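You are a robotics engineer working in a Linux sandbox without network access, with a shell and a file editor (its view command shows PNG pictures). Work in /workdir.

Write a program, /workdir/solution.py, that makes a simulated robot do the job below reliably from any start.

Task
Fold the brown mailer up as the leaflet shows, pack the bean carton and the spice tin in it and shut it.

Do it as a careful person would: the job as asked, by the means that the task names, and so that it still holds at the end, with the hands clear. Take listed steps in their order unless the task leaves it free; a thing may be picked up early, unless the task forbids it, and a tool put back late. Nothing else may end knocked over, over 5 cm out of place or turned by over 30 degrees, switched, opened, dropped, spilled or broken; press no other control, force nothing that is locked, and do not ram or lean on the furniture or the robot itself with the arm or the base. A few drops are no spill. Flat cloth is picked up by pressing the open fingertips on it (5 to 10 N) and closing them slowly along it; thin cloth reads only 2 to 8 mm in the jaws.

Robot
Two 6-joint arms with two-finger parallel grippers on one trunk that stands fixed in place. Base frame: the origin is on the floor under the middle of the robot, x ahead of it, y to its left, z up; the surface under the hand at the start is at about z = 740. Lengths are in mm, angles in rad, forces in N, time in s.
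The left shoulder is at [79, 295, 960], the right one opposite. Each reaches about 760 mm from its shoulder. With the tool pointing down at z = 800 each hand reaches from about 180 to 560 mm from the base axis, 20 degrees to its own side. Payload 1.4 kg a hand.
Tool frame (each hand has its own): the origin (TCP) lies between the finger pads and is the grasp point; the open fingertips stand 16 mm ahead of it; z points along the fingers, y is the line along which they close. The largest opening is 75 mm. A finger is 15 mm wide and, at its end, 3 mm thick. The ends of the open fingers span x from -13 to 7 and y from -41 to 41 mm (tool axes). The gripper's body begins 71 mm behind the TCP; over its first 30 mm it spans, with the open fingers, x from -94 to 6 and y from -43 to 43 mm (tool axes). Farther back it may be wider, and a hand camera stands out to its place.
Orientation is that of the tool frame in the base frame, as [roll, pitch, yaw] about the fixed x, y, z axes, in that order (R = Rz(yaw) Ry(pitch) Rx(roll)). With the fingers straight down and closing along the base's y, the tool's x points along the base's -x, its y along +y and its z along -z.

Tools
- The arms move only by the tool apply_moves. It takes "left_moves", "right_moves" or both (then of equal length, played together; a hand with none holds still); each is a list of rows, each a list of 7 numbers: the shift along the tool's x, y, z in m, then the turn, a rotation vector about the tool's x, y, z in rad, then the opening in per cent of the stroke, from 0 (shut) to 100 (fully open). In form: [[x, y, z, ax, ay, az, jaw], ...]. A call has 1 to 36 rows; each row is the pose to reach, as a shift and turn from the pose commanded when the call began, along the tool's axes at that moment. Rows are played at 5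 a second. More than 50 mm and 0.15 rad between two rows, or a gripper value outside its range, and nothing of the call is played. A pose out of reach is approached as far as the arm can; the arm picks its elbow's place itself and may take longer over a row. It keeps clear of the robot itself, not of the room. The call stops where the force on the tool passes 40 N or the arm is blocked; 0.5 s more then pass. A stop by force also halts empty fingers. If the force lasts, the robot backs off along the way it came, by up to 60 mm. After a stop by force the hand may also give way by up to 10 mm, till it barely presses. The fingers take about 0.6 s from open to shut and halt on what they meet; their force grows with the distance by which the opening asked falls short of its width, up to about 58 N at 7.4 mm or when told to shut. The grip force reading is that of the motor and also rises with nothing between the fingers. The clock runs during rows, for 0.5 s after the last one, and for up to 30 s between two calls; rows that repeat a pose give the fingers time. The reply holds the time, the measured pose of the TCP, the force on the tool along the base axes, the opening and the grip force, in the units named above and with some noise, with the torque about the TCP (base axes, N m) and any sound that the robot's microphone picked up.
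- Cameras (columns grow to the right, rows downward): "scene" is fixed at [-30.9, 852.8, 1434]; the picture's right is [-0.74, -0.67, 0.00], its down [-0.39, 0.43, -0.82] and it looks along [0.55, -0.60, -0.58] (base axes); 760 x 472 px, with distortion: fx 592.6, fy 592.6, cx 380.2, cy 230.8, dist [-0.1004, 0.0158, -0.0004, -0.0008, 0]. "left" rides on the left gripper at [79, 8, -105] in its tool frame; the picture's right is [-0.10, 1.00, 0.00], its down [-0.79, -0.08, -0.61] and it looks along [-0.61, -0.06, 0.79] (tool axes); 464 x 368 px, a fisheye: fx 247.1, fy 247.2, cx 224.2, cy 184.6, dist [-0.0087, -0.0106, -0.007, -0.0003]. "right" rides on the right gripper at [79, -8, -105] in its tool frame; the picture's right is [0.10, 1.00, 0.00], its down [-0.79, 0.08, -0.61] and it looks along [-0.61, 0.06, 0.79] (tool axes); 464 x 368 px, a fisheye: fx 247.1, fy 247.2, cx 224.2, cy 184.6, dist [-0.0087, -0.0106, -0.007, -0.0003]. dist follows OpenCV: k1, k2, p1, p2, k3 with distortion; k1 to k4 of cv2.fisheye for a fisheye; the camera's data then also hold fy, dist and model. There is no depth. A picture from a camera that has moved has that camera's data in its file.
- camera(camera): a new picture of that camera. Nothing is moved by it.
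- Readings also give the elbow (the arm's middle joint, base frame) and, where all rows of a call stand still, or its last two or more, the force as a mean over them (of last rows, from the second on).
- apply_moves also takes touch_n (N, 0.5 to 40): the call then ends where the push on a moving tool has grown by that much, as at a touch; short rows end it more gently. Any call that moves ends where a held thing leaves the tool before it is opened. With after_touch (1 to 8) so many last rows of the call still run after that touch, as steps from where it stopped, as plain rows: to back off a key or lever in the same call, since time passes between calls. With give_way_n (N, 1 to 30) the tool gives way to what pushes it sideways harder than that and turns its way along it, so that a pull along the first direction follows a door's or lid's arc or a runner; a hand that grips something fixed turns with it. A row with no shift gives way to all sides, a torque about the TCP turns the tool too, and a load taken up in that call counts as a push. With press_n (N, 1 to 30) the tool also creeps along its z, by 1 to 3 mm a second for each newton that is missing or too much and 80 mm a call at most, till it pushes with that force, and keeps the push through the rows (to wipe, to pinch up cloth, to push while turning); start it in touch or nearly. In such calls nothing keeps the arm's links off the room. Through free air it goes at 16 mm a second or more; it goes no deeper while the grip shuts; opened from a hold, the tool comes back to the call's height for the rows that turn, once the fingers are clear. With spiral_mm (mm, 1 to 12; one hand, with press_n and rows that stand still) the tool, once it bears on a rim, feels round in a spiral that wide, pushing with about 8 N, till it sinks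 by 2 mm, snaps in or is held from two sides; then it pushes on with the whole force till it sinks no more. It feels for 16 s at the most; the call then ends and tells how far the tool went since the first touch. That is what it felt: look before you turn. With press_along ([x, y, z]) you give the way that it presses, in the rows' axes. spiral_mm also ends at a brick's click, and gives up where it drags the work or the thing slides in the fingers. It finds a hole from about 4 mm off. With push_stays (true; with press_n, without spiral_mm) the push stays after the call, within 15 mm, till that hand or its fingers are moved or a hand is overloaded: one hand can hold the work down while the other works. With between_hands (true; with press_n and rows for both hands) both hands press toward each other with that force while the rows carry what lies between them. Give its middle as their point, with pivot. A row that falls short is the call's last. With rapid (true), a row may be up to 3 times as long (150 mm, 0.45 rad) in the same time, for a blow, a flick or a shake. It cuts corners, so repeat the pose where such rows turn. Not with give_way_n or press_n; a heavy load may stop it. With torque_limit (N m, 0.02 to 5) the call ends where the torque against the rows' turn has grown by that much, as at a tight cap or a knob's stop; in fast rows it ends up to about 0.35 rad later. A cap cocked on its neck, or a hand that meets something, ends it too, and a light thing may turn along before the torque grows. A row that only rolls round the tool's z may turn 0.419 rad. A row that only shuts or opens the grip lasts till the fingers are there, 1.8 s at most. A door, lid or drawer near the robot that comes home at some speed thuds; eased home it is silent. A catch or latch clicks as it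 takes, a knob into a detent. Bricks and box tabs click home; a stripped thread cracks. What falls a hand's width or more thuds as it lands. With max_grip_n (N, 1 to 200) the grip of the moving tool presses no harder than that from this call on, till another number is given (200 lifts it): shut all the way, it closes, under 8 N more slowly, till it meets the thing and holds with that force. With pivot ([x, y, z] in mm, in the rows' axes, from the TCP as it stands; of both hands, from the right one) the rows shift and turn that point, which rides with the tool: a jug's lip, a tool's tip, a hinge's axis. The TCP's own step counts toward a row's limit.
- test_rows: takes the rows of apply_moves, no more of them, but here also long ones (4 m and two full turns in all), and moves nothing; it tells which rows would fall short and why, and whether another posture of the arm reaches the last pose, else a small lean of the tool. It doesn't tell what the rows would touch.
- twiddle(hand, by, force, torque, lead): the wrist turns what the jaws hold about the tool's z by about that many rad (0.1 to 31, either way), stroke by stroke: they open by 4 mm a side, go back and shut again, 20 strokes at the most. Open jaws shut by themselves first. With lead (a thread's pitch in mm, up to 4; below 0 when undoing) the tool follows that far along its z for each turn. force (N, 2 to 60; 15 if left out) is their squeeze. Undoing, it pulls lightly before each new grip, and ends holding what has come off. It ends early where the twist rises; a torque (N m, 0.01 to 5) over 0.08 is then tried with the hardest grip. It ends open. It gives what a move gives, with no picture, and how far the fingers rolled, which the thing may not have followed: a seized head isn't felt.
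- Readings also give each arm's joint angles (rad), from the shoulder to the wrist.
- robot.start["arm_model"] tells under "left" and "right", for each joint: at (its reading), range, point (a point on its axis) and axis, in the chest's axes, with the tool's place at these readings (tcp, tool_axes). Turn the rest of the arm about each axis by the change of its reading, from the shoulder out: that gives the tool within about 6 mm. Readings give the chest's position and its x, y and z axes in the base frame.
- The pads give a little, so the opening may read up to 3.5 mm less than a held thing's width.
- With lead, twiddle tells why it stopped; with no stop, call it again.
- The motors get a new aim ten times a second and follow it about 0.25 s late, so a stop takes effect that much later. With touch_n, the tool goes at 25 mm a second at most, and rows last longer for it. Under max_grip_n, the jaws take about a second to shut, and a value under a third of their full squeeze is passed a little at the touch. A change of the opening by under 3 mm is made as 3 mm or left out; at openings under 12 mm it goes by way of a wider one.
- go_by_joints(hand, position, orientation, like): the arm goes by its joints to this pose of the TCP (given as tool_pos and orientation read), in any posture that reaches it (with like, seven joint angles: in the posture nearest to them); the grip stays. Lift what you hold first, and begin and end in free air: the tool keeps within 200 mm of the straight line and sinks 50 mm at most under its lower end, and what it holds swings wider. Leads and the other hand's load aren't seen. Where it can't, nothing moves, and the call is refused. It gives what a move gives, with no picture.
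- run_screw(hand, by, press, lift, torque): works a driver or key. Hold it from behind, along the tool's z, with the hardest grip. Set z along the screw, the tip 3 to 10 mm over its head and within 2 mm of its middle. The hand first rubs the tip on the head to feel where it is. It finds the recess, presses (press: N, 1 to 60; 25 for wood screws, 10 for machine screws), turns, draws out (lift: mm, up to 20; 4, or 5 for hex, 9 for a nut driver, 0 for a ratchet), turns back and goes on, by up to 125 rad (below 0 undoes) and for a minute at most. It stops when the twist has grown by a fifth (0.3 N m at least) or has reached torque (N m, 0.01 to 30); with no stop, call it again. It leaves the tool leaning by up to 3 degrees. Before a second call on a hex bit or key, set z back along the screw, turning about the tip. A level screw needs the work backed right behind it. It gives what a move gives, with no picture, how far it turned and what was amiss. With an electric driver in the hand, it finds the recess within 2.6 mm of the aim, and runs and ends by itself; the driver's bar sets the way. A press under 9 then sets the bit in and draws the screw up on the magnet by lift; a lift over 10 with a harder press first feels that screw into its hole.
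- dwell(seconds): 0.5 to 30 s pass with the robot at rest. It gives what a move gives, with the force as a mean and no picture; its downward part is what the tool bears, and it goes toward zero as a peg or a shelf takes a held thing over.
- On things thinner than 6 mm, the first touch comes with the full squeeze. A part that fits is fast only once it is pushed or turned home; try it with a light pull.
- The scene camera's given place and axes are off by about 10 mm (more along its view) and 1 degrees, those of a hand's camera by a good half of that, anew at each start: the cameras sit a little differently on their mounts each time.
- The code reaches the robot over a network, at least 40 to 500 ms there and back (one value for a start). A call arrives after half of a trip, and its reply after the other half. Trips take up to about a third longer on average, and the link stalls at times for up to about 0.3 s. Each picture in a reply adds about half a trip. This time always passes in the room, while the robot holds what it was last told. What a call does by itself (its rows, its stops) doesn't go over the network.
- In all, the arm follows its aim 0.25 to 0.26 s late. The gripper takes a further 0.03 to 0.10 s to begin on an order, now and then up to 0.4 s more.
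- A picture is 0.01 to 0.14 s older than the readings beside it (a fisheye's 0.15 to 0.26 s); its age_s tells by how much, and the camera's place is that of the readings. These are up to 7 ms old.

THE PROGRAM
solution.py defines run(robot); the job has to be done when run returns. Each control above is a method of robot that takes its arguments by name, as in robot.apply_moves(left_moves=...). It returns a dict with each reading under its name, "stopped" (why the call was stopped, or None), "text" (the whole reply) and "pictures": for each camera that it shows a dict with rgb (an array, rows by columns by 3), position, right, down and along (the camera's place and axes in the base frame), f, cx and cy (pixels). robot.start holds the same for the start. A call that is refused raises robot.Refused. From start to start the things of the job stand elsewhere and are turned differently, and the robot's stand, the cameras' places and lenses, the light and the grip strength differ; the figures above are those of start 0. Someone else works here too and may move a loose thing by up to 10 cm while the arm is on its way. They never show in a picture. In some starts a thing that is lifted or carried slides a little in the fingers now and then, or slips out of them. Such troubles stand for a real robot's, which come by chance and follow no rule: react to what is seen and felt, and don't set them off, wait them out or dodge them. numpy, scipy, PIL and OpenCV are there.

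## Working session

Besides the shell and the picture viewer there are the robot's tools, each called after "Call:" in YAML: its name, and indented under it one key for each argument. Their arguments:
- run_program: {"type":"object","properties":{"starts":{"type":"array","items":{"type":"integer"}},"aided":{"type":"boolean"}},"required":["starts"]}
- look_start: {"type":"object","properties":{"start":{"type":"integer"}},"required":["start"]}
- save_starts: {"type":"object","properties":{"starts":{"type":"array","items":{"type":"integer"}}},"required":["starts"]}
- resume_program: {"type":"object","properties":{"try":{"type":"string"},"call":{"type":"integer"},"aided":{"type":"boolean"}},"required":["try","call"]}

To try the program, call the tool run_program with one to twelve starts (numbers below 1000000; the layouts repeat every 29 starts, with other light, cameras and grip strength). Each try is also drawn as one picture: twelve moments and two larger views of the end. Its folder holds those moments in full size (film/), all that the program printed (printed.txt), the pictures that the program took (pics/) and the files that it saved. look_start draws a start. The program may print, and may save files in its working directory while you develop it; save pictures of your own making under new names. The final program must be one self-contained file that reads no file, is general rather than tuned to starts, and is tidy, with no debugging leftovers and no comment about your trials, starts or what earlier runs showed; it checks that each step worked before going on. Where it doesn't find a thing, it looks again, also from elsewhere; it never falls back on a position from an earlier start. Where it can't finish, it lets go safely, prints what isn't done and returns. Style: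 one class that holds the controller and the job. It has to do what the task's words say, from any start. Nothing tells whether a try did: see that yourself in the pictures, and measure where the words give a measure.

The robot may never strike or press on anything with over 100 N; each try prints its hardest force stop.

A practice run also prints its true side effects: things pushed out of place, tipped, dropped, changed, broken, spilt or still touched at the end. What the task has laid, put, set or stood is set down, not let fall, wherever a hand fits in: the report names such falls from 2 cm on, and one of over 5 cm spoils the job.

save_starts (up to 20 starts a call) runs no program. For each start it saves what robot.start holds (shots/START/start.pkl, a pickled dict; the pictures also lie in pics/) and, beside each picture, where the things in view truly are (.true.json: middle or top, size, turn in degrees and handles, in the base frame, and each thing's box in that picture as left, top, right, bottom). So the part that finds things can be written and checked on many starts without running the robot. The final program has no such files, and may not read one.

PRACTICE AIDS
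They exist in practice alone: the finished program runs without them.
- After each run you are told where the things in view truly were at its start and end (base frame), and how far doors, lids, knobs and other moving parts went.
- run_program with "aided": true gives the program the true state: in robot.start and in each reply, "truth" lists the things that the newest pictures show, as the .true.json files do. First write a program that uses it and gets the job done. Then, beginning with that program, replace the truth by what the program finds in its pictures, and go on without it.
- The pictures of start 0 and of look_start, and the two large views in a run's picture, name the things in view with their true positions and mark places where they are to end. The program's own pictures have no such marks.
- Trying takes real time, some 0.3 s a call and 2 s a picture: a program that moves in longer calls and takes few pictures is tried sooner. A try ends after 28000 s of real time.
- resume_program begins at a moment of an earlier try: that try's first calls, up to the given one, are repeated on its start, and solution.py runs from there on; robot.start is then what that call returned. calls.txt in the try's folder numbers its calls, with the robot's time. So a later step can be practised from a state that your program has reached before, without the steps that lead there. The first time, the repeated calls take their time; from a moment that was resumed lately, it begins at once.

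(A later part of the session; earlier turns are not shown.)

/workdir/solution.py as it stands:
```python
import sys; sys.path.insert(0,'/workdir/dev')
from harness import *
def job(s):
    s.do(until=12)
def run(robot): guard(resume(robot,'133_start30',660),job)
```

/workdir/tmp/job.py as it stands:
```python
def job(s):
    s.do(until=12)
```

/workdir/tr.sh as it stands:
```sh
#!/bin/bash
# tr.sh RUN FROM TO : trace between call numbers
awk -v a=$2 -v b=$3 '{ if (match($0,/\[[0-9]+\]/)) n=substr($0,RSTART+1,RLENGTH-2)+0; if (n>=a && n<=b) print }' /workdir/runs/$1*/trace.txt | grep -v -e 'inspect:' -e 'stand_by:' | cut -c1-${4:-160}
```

```bash
cd /workdir; ./tr.sh 136_start30 660 800 200 | grep -v -e 'J4 lim' -e '   land'  -e view_mailer -e pin: -e unpin -e take_side -e pry: -e bear_down -e '^     !'
```

```text
== 11 roll the right wall in [660]
[668] fold_side_wall:1807 r(104 -11 104.9) F(0 -1 1) g36.0/0 | 
[669] fold_side_wall:1808 r(108 -15 23.8) F(1 1 1) g36.0/0 | 
[670] let_go:964 r(105 -12 23.6) F(0 -0 1) g41.0/0 | 
[671] press_ridge:1446 r(106 21 21.4) F(1 0 1) g41.0/0 | 
[672] press_ridge:1447 r(101 26 21.4) F(0 -2 4) g10.3/2 | 442 -1 741 -90 
[673] press_ridge:1456 r(101 29 17.8) F(1 -4 8) g10.4/2 | 
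[674] press_ridge:1456 r(100 28 17.4) F(2 -5 17) g10.4/2 | 
[675] press_ridge:1456 r(100 30 18.1) F(3 -7 20) g10.4/2 | 
[676] press_ridge:1456 r(98 29 18.7) F(4 -4 18) g10.6/3 | 
[677] press_ridge:1456 r(98 29 19.0) F(3 -5 22) g10.6/3 | 
[678] press_ridge:1456 r(97 30 20.8) F(5 -5 22) g10.7/4 | 
[679] press_ridge:1456 r(97 31 21.3) F(5 -3 25) g10.9/5 | 
[680] press_ridge:1456 r(97 31 21.0) F(7 -6 29) g11.0/5 | 
[681] press_ridge:1457 r(101 28 20.9) F(1 -0 0) g10.4/2 | 
[682] let_go:964 r(101 25 19.7) F(-1 0 -0) g17.4/0 | 
[683] press_ridge:1446 r(101 24 22.8) F(-2 2 -2) g17.4/0 | 
[684] press_ridge:1447 r(101 23 19.4) F(0 -2 5) g9.2/12 | topR=73 innerR=107
[685] press_ridge:1456 r(101 26 17.3) F(1 -6 12) g9.2/12 | 443 -1 741 -89 topR=78 innerR=103
[686] press_ridge:1456 r(101 27 16.7) F(3 -8 13) g9.2/12 | topR=80 innerR=101
  [687] ['heard: click, click']
[687] press_ridge:1456 r(100 26 16.6) F(0 -0 17) g9.2/12 | topR=84 innerR=96
[688] press_ridge:1457 r(102 26 18.6) F(0 -5 3) g9.3/12 | 442 -1 741 -90 
[689] let_go:964 r(103 24 16.6) F(1 -2 2) g17.2/0 | 
[690] press_ridge:1446 r(102 24 22.8) F(-1 0 -2) g17.2/0 | 
[691] press_ridge:1447 r(101 25 19.9) F(1 -2 4) g10.4/2 | 
[692] press_ridge:1456 r(101 25 15.2) F(1 -4 9) g10.1/1 | 
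[693] press_ridge:1456 r(100 25 15.1) F(1 -5 15) g10.1/0 | topR=88 innerR=92
[694] press_ridge:1456 r(100 26 15.6) F(3 -7 18) g10.3/1 | topR=90 innerR=90
[695] press_ridge:1456 r(101 28 17.0) F(2 -6 19) g10.3/2 | 
[696] press_ridge:1456 r(98 27 18.0) F(2 -4 19) g10.4/2 | 
[697] press_ridge:1456 r(98 28 18.3) F(3 -4 20) g10.4/3 | 
[698] press_ridge:1456 r(98 28 18.3) F(4 -6 25) g10.8/4 | 
[699] press_ridge:1456 r(97 28 19.6) F(5 1 18) g10.9/5 | front=89
[700] press_ridge:1456 r(98 29 17.9) F(7 -11 30) g11.2/6 | 
[701] press_ridge:1457 r(102 24 17.3) F(-1 -0 -1) g10.3/1 | 
[702] let_go:964 r(101 24 17.8) F(-0 0 -1) g36.2/0 | 443 -1 741 -90 
[703] press_tabs:1466 r(98 -3 109.5) F(-1 -0 -1) g36.2/0 | back=89
[722] track | 
   seen off (2 -0 0.3) back 90/89 front 90/89 bearR 90/90 fearR 90/90 outerR 90/90 topR 90/89 innerR 90/90
[722] end | 443 -1 741 -90 bearL=90 innerL=91 topL=88 outerL=90 lid=-3 back=89 tuck=-1 fearL=90 front=89 bearR=90 fearR=90 outerR=90 topR=89 innerR=90
```

```bash
cd /workdir; for d in runs/132_* runs/133_*; do echo "$(basename $d): $(grep -A1 -e 'left the tool' -e thud $d/trace.txt | grep -e grasp -e set_down -e stow -e 'pack:' -e thud | cut -c1-90 | tr '\n' ';') $(grep SNAG $d/trace.txt | cut -c1-70 | sort | uniq -c | tr '\n' ';')"; done; ./tr.sh 133_start30 58 82 | grep -v -e 'J4 lim' -e '   land' -e '^     !'; ./tr.sh 133_start34 712 760 | grep -v -e 'J4 lim' -e '   land' -e '^     !' -e view_mailer
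```

```text
132_start1:        3 SNAG a pose is out of reach move_box:1579 carry:1226 command:54 comman;      1 SNAG again and again: turn the mailer;
132_start17:  
132_start21:        1 SNAG again and again: roll the left wall in;
132_start4:        1 SNAG again and again: pack the bean carton;      3 SNAG stopped in row 1 (left hand): the force on the tool passed its li;      1 SNAG stopped in row 4 (left hand): the force on the tool passed its li;
132_start5: [131] set_down:1359 r(-58 410 24.9) F(5 -3 1) | ;       1 SNAG again and again: pack the bean carton;      3 SNAG stopped in row 1 (left hand): the force on the tool passed its li;      1 SNAG the spice tin has slipped from the fingers lay_out:1524 clear_way;
132_start8:        1 SNAG again and again: pack the bean carton;      3 SNAG stopped in row 1 (left hand): the force on the tool passed its li;
133_start30: [75] set_down:1506 l(-175 566 26.7) F(-0 -1 -0) g42.7/0 | ;       1 SNAG the bean carton has slipped from the fingers lay_out:1683 clear_w;
133_start33:  
133_start34:  
133_start36:  
133_start37:  
133_start41:        1 SNAG stopped in row 6 (left hand): the force on the tool passed its li;      1 SNAG stopped in row 7 (left hand): the force on the tool passed its li;
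133_start42:  
133_start43:  
133_start50:        1 SNAG again and again: lay the blank out;      5 SNAG the bean carton cannot be picked up lay_out:1683 clear_way:1192 p;
133_start51:  
133_start54:  
133_start56:  
[58] pick:1468 l(-76 374 58.9) F(-0 1 1) g75.0/0 | 
[59] pick:1469 l(-76 374 58.9) F(-1 0 1) g75.0/0 | 
[62] grasp:1485 l(-77 376 41.0) F(0 0 1) g75.0/0 | 
[63] grasp:1485 l(-75 374 32.0) F(0 1 2) g75.0/0 | 
[64] grasp:1487 l(-75 375 13.9) F(-0 0 1) g75.0/0 | 
[72] grasp:1490 l(-77 375 2.4) F(-0 0 -1) g75.0/0 | 
[73] grasp:1491 l(-76 375 4.6) F(-0 0 -1) g54.2/14 | 
[74] grasp:1492 l(-77 375 24.2) F(1 -0 -3) g54.2/14 | 
  [75] ['stopped in row 8 (left hand): the held thing left the tool; the commanded pose is now the measured one']
[75] set_down:1506 l(-175 566 26.7) F(-0 -1 -0) g42.7/0 | 
SNAG the bean carton has slipped from the fingers lay_out:1683 clear_way:1192 park:1204 set_down:1507 make_sure:1502
[76] withdraw:937 r(-217 -193 201.6) F(-0 0 -1) g75.0/0 | 
[77] withdraw:938 r(-205 -195 263.8) F(-3 2 -1) g75.0/0 | 
[78] withdraw:937 l(-176 565 26.8) F(2 0 -1) | 
[79] withdraw:938 l(-180 556 91.0) F(-1 1 -1) | 
[81] view_mailer:1121 l(-91 181 266.6) F(-3 3 -3) g74.8/0 | 
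[82] view_mailer:1122 l(-91 181 266.6) F(-3 2 -2) g74.8/0 | 
[712] pick:1468 l(-320 -167 61.8) F(-0 0 1) g74.3/0 | 
[713] pick:1469 l(-320 -166 61.6) F(0 -0 1) g74.3/0 | 
[716] grasp:1485 l(-322 -169 44.2) F(1 0 0) g74.3/0 | 
[717] grasp:1485 l(-317 -163 35.4) F(-1 -0 1) g74.3/0 | 
[718] grasp:1487 l(-318 -166 17.8) F(1 -0 2) g74.3/0 | 
[723] grasp:1490 l(-317 -164 5.6) F(-0 -1 -0) g74.3/0 | 
[724] grasp:1491 l(-318 -166 7.2) F(0 1 -1) g54.5/7 | 
[725] grasp:1492 l(-317 -163 27.1) F(-0 1 -3) g54.5/7 | 
[726] set_down:1506 l(-319 -148 27.0) F(1 2 -3) g54.5/7 | 
[727] set_down:1508 l(-320 -148 6.2) F(1 -2 5) g54.3/10 | 
[728] set_down:1509 l(-321 -148 5.5) F(0 0 1) g75.0/0 | 
[729] set_down:1510 l(-319 -144 73.6) F(-2 0 -1) g75.0/0 | 
[731] pick:1468 l(-319 -146 63.1) F(-0 0 0) g75.0/0 | 
[732] pick:1469 l(-318 -145 63.2) F(0 1 -0) g75.0/0 | 
[735] grasp:1485 l(-317 -148 43.5) F(-1 -0 1) g75.0/0 | 
[736] grasp:1485 l(-317 -148 33.6) F(-0 -0 1) g75.0/0 | 
[737] grasp:1487 l(-315 -146 16.2) F(-0 -0 1) g75.0/0 | 
[745] grasp:1490 l(-314 -145 3.9) F(0 -1 -2) g75.0/0 | 
[746] grasp:1491 l(-314 -146 5.0) F(-0 -1 0) g54.1/13 | 
[747] grasp:1492 l(-314 -145 27.4) F(1 1 -2) g54.1/12 | 
[748] pack:1782 l(-316 -148 70.7) F(0 -0 -2) g54.1/13 | 
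[749] stow:1529 l(-202 -34 128.1) F(-1 -2 -2) g54.1/12 | 
[752] stow:1534 l(-30 10 14.9) F(-1 -3 9) g54.1/12 | 421 -8 741 -88 
[753] stow:1536 l(-28 11 9.4) F(-3 -3 16) g55.2/14 | 
[754] stow:1537 l(-27 15 13.1) F(-0 -0 1) g63.5/0 | 420 -8 741 -88 
[755] stow:1538 l(-22 -39 120.2) F(1 1 -2) g63.5/0 | 419 -8 741 -87 
```

```bash
cd /workdir; ls; wc -l src/*; cat tmp/fresh.py; cat mk.sh; cat tr.sh
```

```text
dev
mk.sh
pics
runs
shots
sol.py
solution.py
src
start0
tmp
tr.sh
  185 src/00_head.py
  112 src/10_model.py
  296 src/20_sight.py
  102 src/25_track.py
  301 src/30_motion.py
  151 src/40_look.py
   91 src/45_plan.py
  220 src/50_job.py
  242 src/60_close.py
  241 src/70_steps.py
 1941 total
import sys; sys.path.insert(0,'/workdir/dev')
from harness import *
def job(s):
    s.survey(); s.do()
def run(robot): guard(Dev(robot), job)
#!/bin/bash
# usage: mk.sh RUN CALL  -> solution.py from tmp/job.py
cd /workdir
(echo "import sys; sys.path.insert(0,'/workdir/dev')"; echo "from harness import *"; cat tmp/job.py; echo "def run(robot): guard(resume(robot,'$1',$2),job)") > solution.py
#!/bin/bash
# tr.sh RUN FROM TO : trace between call numbers
awk -v a=$2 -v b=$3 '{ if (match($0,/\[[0-9]+\]/)) n=substr($0,RSTART+1,RLENGTH-2)+0; if (n>=a && n<=b) print }' /workdir/runs/$1*/trace.txt | grep -v -e 'inspect:' -e 'stand_by:' | cut -c1-${4:-160}
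```

```bash
cd /workdir; cat src/00_head.py src/10_model.py src/30_motion.py
```

```text
"""Folds a roll-end mailer up from its flat blank, packs a carton and a tin in it and shuts it.

Lengths are in mm, forces in N, angles in degrees (joint angles in rad). The mailer's own frame
lies on the table under the middle of its floor, y toward the lid and x toward its right side.
"""
import re
from collections import Counter, namedtuple
from contextlib import suppress
from copy import deepcopy
from functools import partial
from itertools import permutations, product
from types import SimpleNamespace

import cv2
import numpy as np
from numpy.lib.stride_tricks import sliding_window_view
from numpy.linalg import inv, norm
from scipy.linalg import block_diag
from scipy.ndimage import map_coordinates
from scipy.sparse.csgraph import shortest_path
from scipy.spatial import KDTree
from scipy.spatial.distance import cdist
from scipy.spatial.transform import Rotation

HANDS = ('left', 'right')
SIDES = (1, -1)
TABLE = 740.0
UP = np.array([0.0, 0.0, 1.0])
TIP = np.array([5.0, 0.0, 16.0])                    # the fingertips' middle in the tool frame
STROKE = 75.0
JOINTS = [0, 1, 3, 4, 5, 6]                         # the readings that belong to real joints
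STIFFNESS = np.array([300, 330, 330, 16, 16, 9.0])  # N m per rad
FRICTION = np.radians([.07, .3, .17, .8, .8, .7])   # how far a joint trails its command
SAG = np.radians([0, 0, 0, .45, 0, -.15])
WRIST = np.array([[88, 0, -122, 18], [-45, 0, -235, 48], [-112, 0, -175, 33], [-44, 0, -80, 50]])
TRUNK = 178                                         # the balls of WRIST stay ahead of this x
LEVERS = np.array([400, 350, 300, 200, 170, 110.0])  # how far a rad of each joint moves the hand
LINK_BALLS = np.array([(1.5, 50), (1.75, 53), (2, 66), (2.25, 58), (2.5, 50), (2.75, 52), (3, 47),
                       (4, 52), (5, 35)])           # place along the chain of joints, radius
HAND_BALLS = np.array([(-44, 0, -130, 32), (-68, 18, -86, 33), (-20, 18, -86, 33), (45, 0, -120, 16),
                       (84, 0, -120, 20), (-24, 10, -42, 28), (-6, 4, -10, 15), (3, 1, 10, 6.0)])
DETOURS = ((0, 40, 0), (0, 110, 0), (0, 200, 0), (50, 0, 0), (120, 0, 0), (120, 80, 0), (0, 0, 70),
           (0, 60, 150), (0, 160, 150))             # back along the fingers, up, outward
SHORTFALL = r'(left|right) hand out of reach.*?row (\d+).*?short by ([\d.]+) mm and ([\d.]+) rad'

Way = namedtuple('Way', 'axes tip force gap')


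class Snag(Exception):
    """A step has not worked."""


def vec(*values):
    return np.array(values, float)


def unit(v):
    return np.asarray(v, float) / norm(v)


def cos_sin(degrees):
    return np.cos(np.radians(degrees)), np.sin(np.radians(degrees))


def wrap(degrees):
    return (degrees + 180) % 360 - 180


def spin(vector):
    return cv2.Rodrigues(np.asarray(vector, float))[0]


def unspin(axes):
    return Rotation.from_matrix(axes).as_rotvec()


def rx(degrees):
    return spin([np.radians(degrees), 0, 0])


def ry(degrees):
    return spin([0, np.radians(degrees), 0])


def rz(degrees):
    return spin([0, 0, np.radians(degrees)])


def pose(axes=np.eye(3), origin=(0, 0, 0)):
    matrix = np.eye(4)
    matrix[:3, :3], matrix[:3, 3] = axes, origin
    return matrix


def flat_pose(x, y, yaw):
    return pose(rz(yaw), (x, y, TABLE))


def yaw_of(frame):
    return np.degrees(np.arctan2(frame[1, 0], frame[0, 0]))


def twist(six):
    return pose(spin(six[3:]), six[:3])


def untwist(frame):
    return np.r_[frame[:3, 3], unspin(frame[:3, :3])]


def hinged(point, axis, degrees):
    axes = spin(np.radians(degrees) * np.asarray(axis, float))
    return pose(axes, point - axes @ point)


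def apply(frame, points):
    return np.asarray(points, float) @ frame[:3, :3].T + frame[:3, 3]


def aim(azimuth, tilt):
    """Tool axes whose fingers lean by tilt from straight down toward the azimuth."""
    return rz(azimuth) @ ry(-tilt) @ np.diag([-1.0, 1, -1])


def shifted(way, step):
    return way._replace(tip=way.tip + step)


def blend(a, b, share):
    """The way that lies this share of the way from a to b."""
    return Way(a.axes @ spin(share * unspin(a.axes.T @ b.axes)),
               *(u + share * (v - u) for u, v in zip(a[1:], b[1:])))


def chain(arm, q):
    """The tool's pose at these joint angles, and the joints' axes and places."""
    frame, axes, points = np.eye(4), [], []
    for axis, point, angle in zip(arm.axes, arm.points, q - arm.zero):
        axes.append(frame[:3, :3] @ axis)
        points.append(apply(frame, point))
        frame = frame @ hinged(point, axis, np.degrees(angle))
    return frame @ arm.tool, np.array(axes), np.array(points)


def forward(arm, q):
    return chain(arm, q)[0]


def jacobian(frame, axes, points):
    return np.r_[np.cross(axes, frame[:3, 3] - points).T, axes.T]


def way_at(arm, q):
    frame = forward(arm, q)
    return Way(frame[:3, :3], apply(frame, TIP) + arm.shift, np.zeros(3), None)


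def balls(arm, q, gap):
    """Middles and radii of balls that cover the arm, from the shoulder out to the fingertips."""
    frame, _, points = chain(arm, q)
    links = np.transpose([np.interp(LINK_BALLS[:, 0], range(6), along) for along in points.T])
    half = HAND_BALLS + np.outer(HAND_BALLS[:, 2] > -50, (0, gap / 2, 0, 0))
    hand = np.r_[half, half * (1, -1, 1, 1)]
    return np.r_[links, apply(frame, hand[:, :3])] + arm.shift, np.r_[LINK_BALLS[:, 1], hand[:, 3]]


def inverse(arm, way, q=None):
    """Joint angles that put the fingertips at the way, if need be a little turned, or None."""
    origin = way.tip - way.axes @ TIP
    if q is None:
        bearing = np.arctan2(*(origin - arm.points[0])[1::-1])
        q = vec(bearing * arm.axes[0, 2], .7, 1.4, 1, 1.57, 0)
    low, high = arm.limits.T + arm.bias + [[.04], [-.04]]
    for count in range(70):
        frame, axes, points = chain(arm, q)
        weight = np.repeat([1, 200 if count < 40 else 25], 3)
        error = np.r_[way.tip - apply(frame, TIP), unspin(way.axes @ frame[:3, :3].T)]
        if norm(weight * error) < .05:
            return q
        slopes = jacobian(frame @ pose(origin=TIP), axes, points) * weight[:, None]
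        urge = slopes.T @ (weight * error)
        free = ((q > low) | (urge > 0)) & ((q < high) | (urge < 0))
        step = np.linalg.solve((slopes * free).T @ (slopes * free) + 25 * np.eye(6), urge * free)
        q = np.clip(q + step * .4 / max(.4, np.abs(step).max()), low, high)
    return q if norm(error[:3]) < 1.5 and norm(error[3:]) < .15 else None
def orthonormal(matrix):
    left, _, right = np.linalg.svd(matrix)
    return left @ right


def camera_pose(picture):
    axes = np.c_[picture['right'], picture['down'], picture['along']]
    return pose(orthonormal(axes), picture['position'])


def mirrored(outline):
    return [(-x, y) for x, y in outline[::-1]]


def make_panels():
    """Each panel's parent, a point and the axis of its hinge, and its outline in the blank."""
    middle = {
        'floor': (None, 0, [(103.3, -61.6), (103.3, 61.6)]),
        'front': ('floor', -61.6, [(10, -129), (100, -129), (100, -61.6)]),
        'back': ('floor', 61.7, [(100, 61.7), (100, 129.6)]),
        'lid': ('back', 129.6, [(92, 129.6), (92, 249.3)]),
        'tuck': ('lid', 249.3, [(86, 249.3), (86, 292), (81, 304), (69, 310.5)])}
    sides = {
        'front ear': ('front', 100, [(100, -128), (131, -125), (155.5, -112), (155.5, -67),
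                                     (100, -66)]),
        'back ear': ('back', 100, [(100, 66), (155.5, 67), (155.5, 112), (131, 125), (100, 128)]),
        'wing': ('lid', 92, [(92, 133), (110, 140.2), (122.3, 149.5), (133.3, 161.5), (143, 174.8),
                             (149, 185), (149, 222), (92, 243)]),
        'outer': ('floor', 103.3, [(103.3, -62), (171.3, -62), (171.3, 62), (103.3, 62)]),
        'ridge': ('outer', 171.3, [(171.3, -58.5), (178, -58.5), (178, 58.5), (171.3, 58.5)]),
        'inner': ('ridge', 178, [(178, -58.5), (242, -55.7), (242, -45), (245, -42), (245, -23),
                                 (242, -20), (242, 20), (245, 23), (245, 42), (242, 45),
                                 (242, 55.7), (178, 58.5)])}
    panels = {name: (parent, vec(0, y, 0), vec(np.sign(y), 0, 0), np.array(half + mirrored(half)))
              for name, (parent, y, half) in middle.items()}
    for name, (parent, x, outline) in sides.items():
        for side in (1, -1):
            panels[name, side] = ((parent, side) if parent in sides else parent,
                                  vec(side * x, 0, 0), vec(0, -side, 0),
                                  np.array(outline if side > 0 else mirrored(outline)))
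    return panels


PANELS = make_panels()
HINGES = list(PANELS)[1:]
WALLS = {-1: 'front', 1: 'back'}
SPOTS = [vec(x, y, 3) for x, y in ((0, -75), (0, 0), (0, 70), (0, 135), (0, 190), (0, 245),
                                   (-120, 0), (120, 0), (-180, 0), (180, 0))]   # to slide the blank by
BENCH = flat_pose(435, 0, -90)
BERTH = flat_pose(423, 0, -90)
STATION = 410           # at this x, a side of the blank can rise past the robot's mounting plate
BOWS = [vec(x, side * y) for x, y in ((0, 0), (0, 50), (-25, 100), (-40, 150)) for side in (-1, 1)]
UNDER_LID = ((57, 335, 60), (57, 330, 7), (57, 275, 7), (70, 262, 60), (74, 240, 105), (74, 214, 133),
             (74, 191, 98), (72, 155, 45), (67, 139, 23), (63, 124, 9))    # lean, y and z
WALL_ROOM = [(-47, -190), (60, -190), (140, 330), (140, 400), (20, 460), (-47, 460)]
SIDE_ROOM = [(226, -125), (385, -58), (385, 45), (305, 95)]    # what the hands sweep, low down


def panel_frames(folds):
    """Each panel's middle plane in the mailer's frame."""
    frames = {'floor': pose(origin=1.5 * UP)}
    for name in HINGES:
        parent, point, axis, _ = PANELS[name]
        frames[name] = frames[parent] @ hinged(point, axis, folds[name])
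    return frames


def side_wall(side):
    return [(name, side) for name in ('outer', 'ridge', 'inner')]


def ears(side):
    return [(f'{wall} ear', side) for wall in WALLS.values()]


def between(start, goal):
    """Poses on the table that lead from the start to the goal in small steps."""
    turn = wrap(yaw_of(goal) - yaw_of(start))
    count = 1 + int(max(norm(goal[:3, 3] - start[:3, 3]), 3.5 * abs(turn)) / 14)
    return [pose(rz(turn * share) @ start[:3, :3], (start + share * (goal - start))[:3, 3])
            for share in np.linspace(0, 1, count + 1)]


def across(lean, tilt=10):
    """Fingers that close along the mailer's y, leaning to its front by lean and to its left."""
    return rx(-lean) @ aim(180, tilt)


def along(lean, tilt):
    """Fingers that close along the mailer's x, leaning to its left by lean and to its back."""
    return ry(lean) @ aim(90, tilt)


def in_plane(slant):
    """Fingers that straddle the lid or the tuck from above, slanting in from its right side."""
    return rz(-slant) @ rx(90)


OVER = 138              # from this angle on, the finger that bends a wall also holds the floor down
PIN = along(0, 40)      # the bulk of a hand that pins the floor thus faces the lid

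Item = namedtuple('Item', 'name colour size corner hand tilt berth lean squeeze')
ITEMS = (Item('spice tin', 'red', (76, 50, 18), 5, 'right', 35, (58, 6, 90), -9, 16),
         Item('bean carton', 'cream', (110, 55, 23), .5, 'left', 22, (-27, 17, 0), 17, 11))

Step = namedtuple('Step', 'name done act hinges')
TRIES = 5

Flap = namedtuple('Flap', 'name spot inset slants push lean')
WING = Flap(('wing', 1), (134, 181), 0, (55, 72), 4, 9)
TUCK = Flap('tuck', (30, 294), 10, (45, 45), 6.5, 6)
CLAMP = WING._replace(spot=(114, 194), slants=(72, 72))
class Packer:
    """The controller and the job."""

    def __init__(self, robot):
        self.robot = robot
        self.reply = robot.start
        self.arms = {hand: self.new_arm(hand) for hand in HANDS}
        self.box = BENCH
        self.folds = dict.fromkeys(HINGES, 0.0)
        self.places = {}
        self.table = self.area = self.edge = None
        self.room = np.full(PLAN.shape[:2], 99.0)
        self.tabs, self.packed = Counter(), set()
        self.pinned, self.tries = None, Counter()
        self.assign('right')

    # ---- Arms

    def new_arm(self, hand):
        model, chest = self.reply['arm_model'][hand], vec(*self.reply['chest position'])
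        read, picture = self.read_pose(hand), self.reply['pictures'][hand]
        arm = SimpleNamespace(
            zero=np.array(model['at'])[JOINTS], limits=np.array(model['range'])[JOINTS],
            points=np.array(model['point'])[JOINTS] + chest,
            axes=np.array([unit(model['axis'][joint]) for joint in JOINTS]),
            tool=pose(orthonormal(np.transpose(model['tool_axes'])), model['tcp'] + chest),
            mount=inv(read) @ camera_pose(picture), grey=np.zeros(3),
            lens=vec(picture['f'], picture['cx'], picture['cy'], *picture['dist']),
            bias=np.zeros(6), offset=np.zeros(3), shift=np.zeros(3), drift=np.zeros(6), told=read)
        arm.q = arm.pull = self.read_joints(hand)
        arm.way = Way(read[:3, :3], apply(read, TIP), np.zeros(3), STROKE)
        return arm

    def read_pose(self, hand):
        axes = Rotation.from_euler('xyz', self.reply[hand + '_orientation']).as_matrix()
        return pose(axes, self.reply[hand + '_tool_pos'])

    def read_joints(self, hand):
        return np.array(self.reply[hand + '_joint angles'])[JOINTS]

    def read_force(self, hand):
        return np.array(self.reply.get(hand + '_mean force', self.reply[hand + '_wrist_force']))

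    def read_gap(self, hand):
        return self.reply[hand + '_finger_gap']

    def tool_pose(self, hand):
        """Where the tool truly is, as far as is known."""
        arm = self.arms[hand]
        return pose(origin=arm.shift) @ forward(arm, self.read_joints(hand) + arm.bias)

    def call(self, control, **arguments):
        self.reply = getattr(self.robot, control)(**arguments)
        self.tabs[self.mirror[0]] += self.reply['text'].count('click')
        return self.reply

    def picture(self, camera):
        return self.robot.camera(camera=camera)['pictures'][camera]

    def reaches(self, hand, way, margin=.2):
        """Whether the hand gets to the way well within its joints' ranges and off the trunk."""
        arm = self.arms[hand]
        if ((WRIST[:, :3] - TIP) @ way.axes[0] + way.tip[0] - WRIST[:, 3]).min() < TRUNK:
            return False
        way = shifted(way, 12 * unit(way.tip - arm.points[1]))
        q = inverse(arm, way)
        return (q is not None and np.abs(arm.limits.T - q).min() > margin
                and norm(way_at(arm, q).axes - way.axes) < .01)

    def command(self, arm, way):
        """The pose to ask of the soft joints so that the tips get to the way with its force."""
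        q = inverse(arm, way, arm.q)
        if q is None:
            raise Snag('a pose is out of reach')
        wrench = np.r_[way.force, np.cross(way.axes @ TIP, way.force)]
        pull = q + jacobian(*chain(arm, q)).T @ wrench / 1000 / STIFFNESS
        arm.drift = np.clip(arm.drift + (pull - arm.pull) / (.4 * FRICTION), -1, 1)
        arm.q, arm.pull, arm.way = q, pull, way
        return forward(arm, pull - arm.bias + SAG + FRICTION * arm.drift)

    def settle(self, hand):
        """Take the place where the hand has got to as its aim."""
        arm = self.arms[hand]
        arm.q = arm.pull = self.read_joints(hand) + arm.bias
        arm.way = shifted(way_at(arm, arm.q), -arm.shift)._replace(gap=arm.way.gap)

    def legs(self, ways):
        """Per leg of the ways, each moving hand's aim; a pin answers the working hand's push."""
        last = {hand: self.arms[hand].way for hand in HANDS}
        for index in range(max(map(len, ways.values()))):
            leg = {}
            for hand, path in ways.items():
                way = path[min(index, len(path) - 1)]
                leg[hand] = way._replace(tip=way.tip - self.arms[hand].shift,
                                         gap=last[hand].gap if way.gap is None else way.gap)
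            if self.pinned and self.helper not in ways:
                answer = leg[self.worker].force * [-.6, -.6, 0] - self.pinned * UP
                leg[self.helper] = last[self.helper]._replace(force=answer)
            last.update(leg)
            yield leg

    def play(self, ways, step=30, hold=0, **options):
        """Move the hands through their ways together, by at most step a row."""
        rows = []
        for leg in self.legs(ways):
            starts = {hand: self.arms[hand].way for hand in leg}
            count = max(max(norm(b.tip - a.tip) / step, norm(unspin(a.axes.T @ b.axes)) / .13,
                            norm(b.force - a.force) / 5, .5)
                        for a, b in zip(starts.values(), leg.values()))
            for share in np.linspace(0, 1, int(np.ceil(count - .01)) + 1)[1:]:
                row = {}
                for hand in leg:
                    way = blend(starts[hand], leg[hand], share)
                    row[hand] = self.command(self.arms[hand], way), way.gap
                rows += self.bridge(rows[-1] if rows else None, row)
        rows += rows[-1:] * hold
        for _ in range(12):
            rows = self.bridge(None, rows[0]) + rows[1:]
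            rows = rows[self.send(rows[:36], options):]
            if not rows:
                return
        raise Snag('a pose is out of reach')

    def bridge(self, before, row):
        """The row, after as many rows as the controller needs between it and the one before."""
        starts = {hand: before[hand][0] if before else self.arms[hand].told for hand in row}
        steps = {hand: untwist(inv(starts[hand]) @ row[hand][0]) for hand in row}
        count = 1 + int(max(max(norm(s[:3]) / 48, norm(s[3:]) / .145) for s in steps.values()))
        return [{hand: (starts[hand] @ twist(steps[hand] * index / count), row[hand][1])
                 for hand in row} for index in range(1, count + 1)]

    def send(self, rows, options):
        """Play rows of poses and gaps; gives how many were played."""
        poses = {hand: [self.arms[hand].told] + [row[hand][0] for row in rows] for hand in rows[0]}
        reply = self.call('apply_moves', **options, **{
            hand + '_moves': [[*untwist(inv(poses[hand][0]) @ row[hand][0]) / np.repeat([1000, 1], 3),
                               np.clip(100 * row[hand][1] / STROKE, 0, 100)] for row in rows]
            for hand in poses})
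        if reply['stopped']:
            for hand in HANDS:
                self.arms[hand].told = self.read_pose(hand)
            slipped = re.search(r'row (\d+).*held thing left', reply['text'])
            if not slipped:
                raise Snag(reply['stopped'])
            return max(1, int(slipped[1]))
        count, lacks = len(rows), dict.fromkeys(poses, 0)
        for hand, row, mm, rad in re.findall(SHORTFALL, reply['text']):
            count, lacks[hand] = int(row), float(mm) + 200 * float(rad)
        for hand in poses:
            before, step = poses[hand][count - 1], untwist(inv(poses[hand][count - 1]) @ poses[hand][count])
            share = 1 - lacks[hand] / (norm(step[:3]) + 200 * norm(step[3:]) + 1e-6)
            self.arms[hand].told = before @ twist(max(0, share) * step)
        if count == len(rows) and max(lacks.values()) > 20:
            raise Snag('a pose is out of reach')
        return count

    def surfaces(self):
        """Points all over the mailer and the items, as they are known to stand."""
        points = [apply(self.box, placed(FACES, list(panel_frames(self.folds).values())))]
        return np.concatenate(points + [apply(place, block(item).points)
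                                        for item, place in self.places.items() if place is not None])

    def clearance(self, hand, load):
        """A function that tells how near the arm comes to anything at given joint angles."""
        arm, other = self.arms[hand], self.arms[HANDS[hand == 'left']]
        others, sizes = balls(other, other.q, other.way.gap)
        things = KDTree(self.surfaces())

        def at(q):
            middles, radii = balls(arm, q, arm.way.gap)
            radii[-1] += load
            gaps = np.minimum(things.query(middles)[0], (cdist(middles, others) - sizes).min(1))
            x, y, z = middles[6:].T
            near = [z - TABLE, np.hypot(np.maximum(x - 157, 0), np.maximum(z - 1000, 0)),
                    lookup(self.room, cells(middles[6:]), 99) + np.maximum(z - TABLE - 300, 30)]
            gaps[6:] = np.min([gaps[6:], *near], 0)
            return (gaps - radii).min()

        return at

    def find_path(self, hand, way, load):
        """Joint angles that lead to the way, the shortest of the paths that keep best clear."""
        arm, clearance = self.arms[hand], self.clearance(hand, load)
        nodes = [arm.q, inverse(arm, shifted(way, -arm.shift))]
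        if nodes[1] is None:
            raise Snag('a pose is out of reach')
        tried = {}
        while True:
            lengths = cdist(nodes * LEVERS, nodes * LEVERS) + 1
            for edge, cost in tried.items():
                lengths[edge] = lengths[edge[::-1]] = lengths[edge] + cost
            before = shortest_path(lengths, indices=1, return_predecessors=True)[1]
            edges = [(0, before[0])]
            while edges[-1][1] != 1:
                edges.append((edges[-1][1], before[edges[-1][1]]))
            fresh = [edge for edge in edges if edge not in tried]
            for a, b in fresh:
                steps = np.linspace(nodes[a], nodes[b], 2 + int(lengths[a, b] / 20))
                cramps = [max(0, 22 - clearance(q)) ** 2 for q in steps]
                tried[a, b] = tried[b, a] = np.mean(cramps) * lengths[a, b] / 8
            if len(nodes) == 2 and tried[0, 1] > 30:
                nodes += self.detours(arm, nodes)
            elif not fresh:
                return np.concatenate([
                    np.linspace(nodes[a], nodes[b], 2 + int(norm((nodes[a] - nodes[b]) * LEVERS) / 32))[1:]
                    for a, b in edges])

    def detours(self, arm, ends):
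        """Joint angles with the hand drawn back, up or to its own side from both ends of a move."""
        nodes, side = [], vec(0, np.sign(arm.points[0, 1]), 0)
        for q in (*ends, np.mean(ends, 0)):
            way = way_at(arm, q)
            nodes += [inverse(arm, shifted(way, up * UP - back * way.axes[:, 2] + out * side), q)
                      for back, up, out in DETOURS]
            nodes += [np.clip(q - rise * vec(0, .3, .3, -.3, 0, 0), *(arm.limits + (.15, -.15)).T)
                      for rise in (1, 2)]
        return [q for q in nodes if q is not None]

    def jump(self, hand, way, load=0):
        """Go to a way through free air, with a load that reaches this far round the fingertips."""
        arm = self.arms[hand]
        gap = arm.way.gap if way.gap is None else min(way.gap, arm.way.gap)
        path = [way_at(arm, q)._replace(gap=gap) for q in self.find_path(hand, way, load)]
        self.play({hand: path + [way]}, step=45)

    def withdraw(self):
        """Ease off, let go and draw the hands back along their fingers, the working one first."""
        for hand in (self.worker, self.helper):
            self.settle(hand)
            arm, gap = self.arms[hand], self.read_gap(hand)
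            way = shifted(arm.way, arm.shift)._replace(gap=min(STROKE, gap + 26) if gap > 1.5 else 0)
            with suppress(Snag):
                self.play({hand: [way]}, hold=2, max_grip_n=200)
                for distance in (50, 80, 110)[:1 if way.tip[2] > TABLE + 90 else 3]:
                    self.play({hand: [shifted(way, distance * (.3 * UP - way.axes[:, 2]))]}, step=20)
            self.pinned = None
        for hand in HANDS:
            self.settle(hand)

    # ---- Moves in the mailer's frame

    def assign(self, worker, side=1):
        """Name the working hand; with side -1 all ways are mirrored to the mailer's left."""
        self.worker, self.helper = worker, HANDS[worker == 'left']
        self.mirror = vec(side, 1, 1)

    def way(self, axes, tip, force=(0, 0, 0), gap=None):
        frame = self.box[:3, :3] * self.mirror
        return Way(frame @ axes * self.mirror[[1, 0, 2]], apply(self.box, tip * self.mirror),
                   frame @ force, gap)

    def work(self, *ways, **options):
        self.play({self.worker: ways}, **options)

    def help(self, *ways, **options):
        self.play({self.helper: ways}, **options)

    def let_go(self, gap):
        """Open the working hand where it is."""
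        arm = self.arms[self.worker]
        self.work(shifted(arm.way, arm.shift)._replace(gap=gap), hold=2, max_grip_n=200)

    def tip(self, hand):
        return apply(inv(self.box) @ self.tool_pose(hand), TIP) * self.mirror

    def land(self, hand, way):
        """Lower the fingertips onto the surface on which the way lies, and learn their height."""
        self.play({hand: [way._replace(tip=way.tip + 7 * UP)]})
        for depth in range(-3, 16, 2):
            self.play({hand: [way._replace(tip=way.tip - depth * UP)]}, step=3, hold=1)
            height = apply(self.tool_pose(hand), TIP)[2] - way.tip[2]
            push = self.read_force(hand)[2]
            if push > 9 or (push > 4.5 and height + depth > 2.5):
                self.arms[hand].shift = self.arms[hand].shift - (height + .07 * push) * UP
                return
        raise Snag('the fingers have met no surface')

    def bear_down(self, hand, way, push):
        """Press the fingertips on a surface; gives the force to ask for that push."""
        arm = self.arms[hand]
        self.land(hand, way)
        self.settle(hand)
        anchor = arm.way._replace(tip=arm.way.tip + arm.shift)
        self.play({hand: [anchor._replace(force=-.6 * push * UP)]}, hold=1)
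        asked = push * np.clip(.6 * push / max(self.read_force(hand)[2], 1), .5, 1.5)
        self.play({hand: [anchor._replace(force=-asked * UP)]}, hold=1)
        return asked

    def pin(self, axes, x, y, push=20):
        """Hold the mailer's floor down with the helping hand while the other one works."""
        self.jump(self.helper, self.way(axes, (x, y, 50), gap=0))
        self.pinned = self.bear_down(self.helper, self.way(axes, (x, y, 3)), push)

    def let_up(self, hand, height=25):
        arm = self.arms[hand]
        eased = arm.way._replace(tip=arm.way.tip + arm.shift, force=np.zeros(3))
        self.play({hand: [eased, eased._replace(tip=eased.tip + height * UP)]})

    def unpin(self, height=25):
        self.pinned = None
        self.let_up(self.helper, height)
```

```bash
cd /workdir; cat src/40_look.py src/45_plan.py
```

```text
    # ---- Looking

    def view(self, hand):
        """A picture from the hand at rest."""
        self.call('dwell', seconds=.5)
        return self.develop(SimpleNamespace(hand=hand, rgb=self.picture(hand)['rgb'],
                                            q=self.read_joints(hand), gap=self.read_gap(hand)))

    def develop(self, view):
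        """Give the view its camera's pose and its colours, as far as the hand is known."""
        arm = self.arms[view.hand]
        view.lens, view.camera = arm.lens, camera_at(arm, view.q)
        view.hidden = hand_mask(view.rgb.shape[:2], arm.lens, arm.mount, view.gap)
        view.tones = tones(view.rgb) - arm.grey[:, None, None]
        return view

    def calibrate(self, views):
        """Learn from views of the flat blank where it lies and where the hands truly are."""
        def arms_with(change):
            return {hand: corrected(self.arms[hand], own)
                    for hand, own in zip(HANDS, np.split(change[3:], 2))}

        def arrange(change):
            arms, blank = arms_with(change), nudged(box, *change[:3]) @ pose(origin=1.5 * UP)
            return ([(arm.lens, [inv(arm.mount)]) for arm in arms.values()]
                    + [(arms[view.hand].lens, [inv(camera_at(arms[view.hand], view.q)) @ blank])
                       for view in views])

        sights = []
        for hand, arm in self.arms.items():
            own = [view for view in views if view.hand == hand]
            sights.append(finger_sight(own))
            change, _ = fit_edges(sights[-1:], lambda change: [(arm.lens, [inv(twist(change) @ arm.mount)])],
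                                  MOUNT_SPREAD, (28, 14, 7, 3))
            arm.mount = twist(change) @ arm.mount
            arm.grey = arm.grey + table_tone([self.develop(view) for view in own])
        views = [self.develop(view) for view in views]
        box, _ = search_plan(plan_evidence(views, 'brown'), BLANK)[0]
        sights += [(likeness(view, 'brown'), MAILER) for view in views]
        change, agreed = fit_edges(sights, arrange, np.r_[30, 30, 6, ARM_SPREAD, ARM_SPREAD],
                                   (36, 24, 16, 10, 6, 3, 3))
        self.box, self.arms = nudged(box, *change[:3]), arms_with(change)
        return agreed

    def look_around(self, hand, spots):
        """Views from spots that are given for the left hand."""
        side, views = 1 if hand == 'left' else -1, []
        for x, y, z, azimuth, tilt in spots:
            self.jump(hand, Way(aim(side * azimuth, tilt), vec(x, side * y, z), np.zeros(3), None))
            views.append(self.view(hand))
        self.stand_by(hand)
        return views

    def stand_by(self, hand):
        self.jump(hand, Way(aim(0, 0), vec(310, 330 if hand == 'left' else -330, 940), np.zeros(3), None))

    def survey(self):
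        """Find the blank, the table's free top and the items."""
        self.stand_by('right')
        for _ in range(3):
            arms = deepcopy(self.arms)
            views = [view for hand in HANDS for view in self.look_around(hand, SURVEY)]
            if self.calibrate(views) > .6:
                break
            for hand in HANDS:
                self.arms[hand] = arms[hand]
                self.arms[hand].told = self.read_pose(hand)
        else:
            raise Snag('the blank is not to be seen')
        for hand in HANDS:
            self.settle(hand)
        self.map_table([self.develop(view) for view in views])
        self.choose_places()

    def map_table(self, views):
        """Find the items, and chart how far the table's edges and the furniture are."""
        table, self.edge = bare_table(views, covered([self.box], BLANK))
        ahead = PLAN[..., 0] - self.edge
        self.area = grown(table, 130) & (ahead > -20)
        for item in ITEMS:
            self.places[item] = self.locate(item, views, self.area)
            if self.places[item] is not None:
                table = table | grown(covered([self.places[item]], [footprint(item)]), 45)
        holes = cv2.connectedComponents(np.uint8(table == 0))[1]
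        table = table | (np.bincount(holes.ravel())[holes] < 1200)
        self.table = depth_in(table & (ahead > 0))
        self.room = depth_in(table | (ahead < 70)) - depth_in((table == 0) & (ahead >= 70))

    def locate(self, item, views, area):
        """Where the item lies on this area of the table, as the views show it, or None."""
        evidence = np.where(area, plan_evidence(views, item.colour, item.size[2] / 2), -1)
        sights = [(likeness(view, item.colour), block(item)) for view in views]
        best, found = .85, None
        for place, score in search_plan(evidence, [footprint(item)]):
            change, agreed = fit_edges(
                sights, lambda change: [(view.lens, [inv(view.camera) @ nudged(place, *change)])
                                        for view in views], vec(10, 10, 10), (12, 8, 4, 3))
            if min(score, agreed) > .33 and score + agreed > best:
                best, found = score + agreed, nudged(place, *change)
        return found

    def vantage(self, hand, target, offset):
        """A way from which the camera, about the offset from the target, has it in clear view."""
        arm = self.arms[hand]
        for drop, share in product((0, 30, 60), np.linspace(0, 1, 9)):
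            spot = target + offset - drop * UP
            spot = spot + share * (vec(310, arm.points[0, 1], spot[2]) - spot)
            ray = target - spot
            axes = aim(np.degrees(np.arctan2(ray[1], ray[0])),
                       np.degrees(np.arctan2(norm(ray[:2]), -ray[2])) - 16)
            way = Way(axes, spot + axes @ (TIP - arm.mount[:3, 3]), np.zeros(3), STROKE)
            if self.reaches(hand, way, .12):
                return way
        raise Snag('there is no place to look from')

    def view_mailer(self):
        """Views of the whole mailer from both sides."""
        points = apply(self.box, placed(MAILER, list(panel_frames(self.folds).values())))
        middle, views = (points.min(0) + points.max(0)) / 2, []
        for hand, side in zip(HANDS, SIDES):
            self.stand_by(HANDS[side > 0])
            for x, y, z in ((-170, 90, 360), (-100, 260, 375)):
                offset = vec(max(x, 250 - middle[0]), side * y, TABLE + z - middle[2])
                self.jump(hand, self.vantage(hand, middle, offset))
                self.play({hand: [shifted(self.arms[hand].way, self.arms[hand].shift)]}, hold=1)
                views.append(self.view(hand))
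        return views

    def inspect(self, hinges):
        """See where the mailer is, how these hinges stand and what lies in it."""
        for _ in range(2):
            expected, views = self.box, self.view_mailer()
            box, folds, agreed = fit_mailer(views, self.box, self.folds, hinges)
            if agreed < .35:
                box, folds, agreed = fit_mailer(views, self.box, self.folds, HINGES)
            if agreed < .25:
                raise Snag('the mailer is not to be made out')
            self.box, self.folds = box, folds
            if self.off(expected) < 60:
                break
        for side in filter(self.rolled, SIDES):
            self.folds.update(dict.fromkeys([*side_wall(side), *ears(side), *WALLS.values()], 89.7))
        self.packed |= {item for item, place in self.places.items() if place is None and self.rolled(1)
                        and max(shown_inside(item, view, self.box) for view in views) > .2}

    def height(self, name):
        """How high the far edge of a panel stands above the table."""
        outline = solid(PANELS[name][3])
        far = outline[norm(np.cross(outline - PANELS[name][1], PANELS[name][2]), axis=1).argmax()]
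        return apply(panel_frames(self.folds)[name], far)[2] - 1.5

    # ---- Making room

    def crowding(self, frames, points, margin=20):
        """How much the points come too near to the furniture as they ride through the frames."""
        return np.mean([max(0, margin - least(self.room, apply(frame, points))) for frame in frames])

    def route(self, start, goal, points):
        """Poses from the start to the goal, bowed aside as far as the furniture asks."""
        frames = between(start, goal)
        shares = np.sin(np.linspace(0, np.pi, len(frames)))
        routes = [[nudged(frame, *bow * share, 0) for frame, share in zip(frames, shares)] for bow in BOWS]
        costs = [self.crowding(route, points) + norm(bow) / 50 for route, bow in zip(routes, BOWS)]
        return routes[np.argmin(costs)]

    def choose_places(self):
        """Choose the station for the long walls, with the lid to one side, and the bench for the rest."""
        def station(side, shift):
            return flat_pose(STATION, shift - 40 * side, -90 - 90 * side)

        def cost(choice):
            side, shift = choice
            goal = station(*choice)
            return (self.crowding([goal], MAILER.points) + abs(shift) / 7
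                    + abs(wrap(yaw_of(goal) - yaw_of(self.box))) / 3 - 8 * side)

        choice = min(product((1, -1), range(-90, 91, 15)), key=cost)
        self.side, self.station = choice[0], station(*choice)
        reach = sampled(SIDE_ROOM + mirrored(SIDE_ROOM))
        self.bench = nudged(BENCH, *min(
            product((0, -5), range(-90, 91, 30), (-3, 0, 3)), key=lambda change:
            self.crowding([nudged(BENCH, *change)], reach, 10) + norm(change * vec(.3, .1, .5))))

    def clear_way(self):
        """Move the items to where neither the mailer nor the hands will sweep."""
        walls = placed(MAILER, list(panel_frames({**self.folds, 'front': 80, 'back': 80}).values()))
        swept = (covered(self.route(self.box, self.station, MAILER.points), [hull(MAILER.points)])
                 | covered(self.route(self.station, self.bench, walls), [hull(walls)])
                 | covered([self.station], [WALL_ROOM * vec(self.side, 1)])
                 | covered([self.bench], [SIDE_ROOM + mirrored(SIDE_ROOM)]))
        free = np.minimum(depth_in(swept == 0) - depth_in(swept), self.table + 10)
        for item in ITEMS:
            self.find(item)
            if least(free, apply(self.places[item], sampled(footprint(item)))) < 22:
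                self.park(item, free)

    def park(self, item, free):
        """Move the item to a near spot that lies deep in the free field and suits the hand."""
        grip = self.pick(item, (12, 22, 0, 35, -12, -24))
        place, rim = self.places[item], sampled(footprint(item), 15)
        changes = np.array(list(product(*[range(-300, 301, 20)] * 2, range(-90, 91, 30))))
        costs = [norm(change * vec(.06, .06, .03)) - min(40, least(free, apply(nudged(place, *change), rim)))
                 for change in changes]
        spots = (nudged(place, *changes[index]) for index in np.argsort(costs))
        spot = next((spot for spot in spots if self.handles(item, spot, grip)
                     and self.handles(item, spot, aim(0, item.tilt), aim(180, item.tilt))), place)
        self.set_down(item, spot, grip)

    def plan_slide(self, frames):
        """Both hands' ways from two spots on the blank, through as many of the frames as can be."""
        def strain(tracks):
            reaches = [norm((track - self.arms[hand].points[0])[:, :2], axis=1)
                       for hand, track in zip(HANDS, tracks)]
            return np.abs(np.array(reaches) - 380).max() - norm(tracks[0][0] - tracks[1][0]) / 3

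        for count in sorted({max(2, round(share * len(frames))) for share in (1, .7, .5, .3)})[::-1]:
            tracks = [np.array([apply(frame, spot) for frame in frames[:count]]) for spot in SPOTS]
            tracks = [track for track in tracks
                      if track[:, 0].min() > self.edge + 15 and least(self.room, track) > 60]
            for pair in sorted(permutations(tracks, 2), key=strain):
                if norm(pair[0][0] - pair[1][0]) > 170 and (pair[0] - pair[1])[:, 1].min() > 70:
                    ways = {hand: self.leaning(hand, track) for hand, track in zip(HANDS, pair)}
                    if all(ways.values()) and min(map(self.apart, *ways.values())) > 20:
                        return frames[count - 1], ways
        raise Snag('the fingers find no hold on the blank')

    def leaning(self, hand, track):
        """Ways along the track, with the fingers as steep as the reach allows, or None."""
        reach = norm((track - self.arms[hand].points[0])[:, :2], axis=1)
        for azimuth in (35, 15, 55, 75):
            ways = [Way(aim(azimuth if hand == 'right' else -azimuth, tilt), tip, np.zeros(3), 0)
                    for tip, tilt in zip(track, np.interp(reach, [440, 570], [9, 30]))]
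            if all(self.reaches(hand, way) for way in
                   (shifted(ways[0], 60 * UP), shifted(ways[-1], 60 * UP), ways[-1], *ways[::3])):
                return ways

    def apart(self, *ways):
        """How near the arms come to each other with the hands at these ways."""
        (left, sizes), (right, radii) = (balls(self.arms[hand], inverse(self.arms[hand], way), 0)
                                         for hand, way in zip(HANDS, ways))
        return (cdist(left, right) - sizes[:, None] - radii).min()
```

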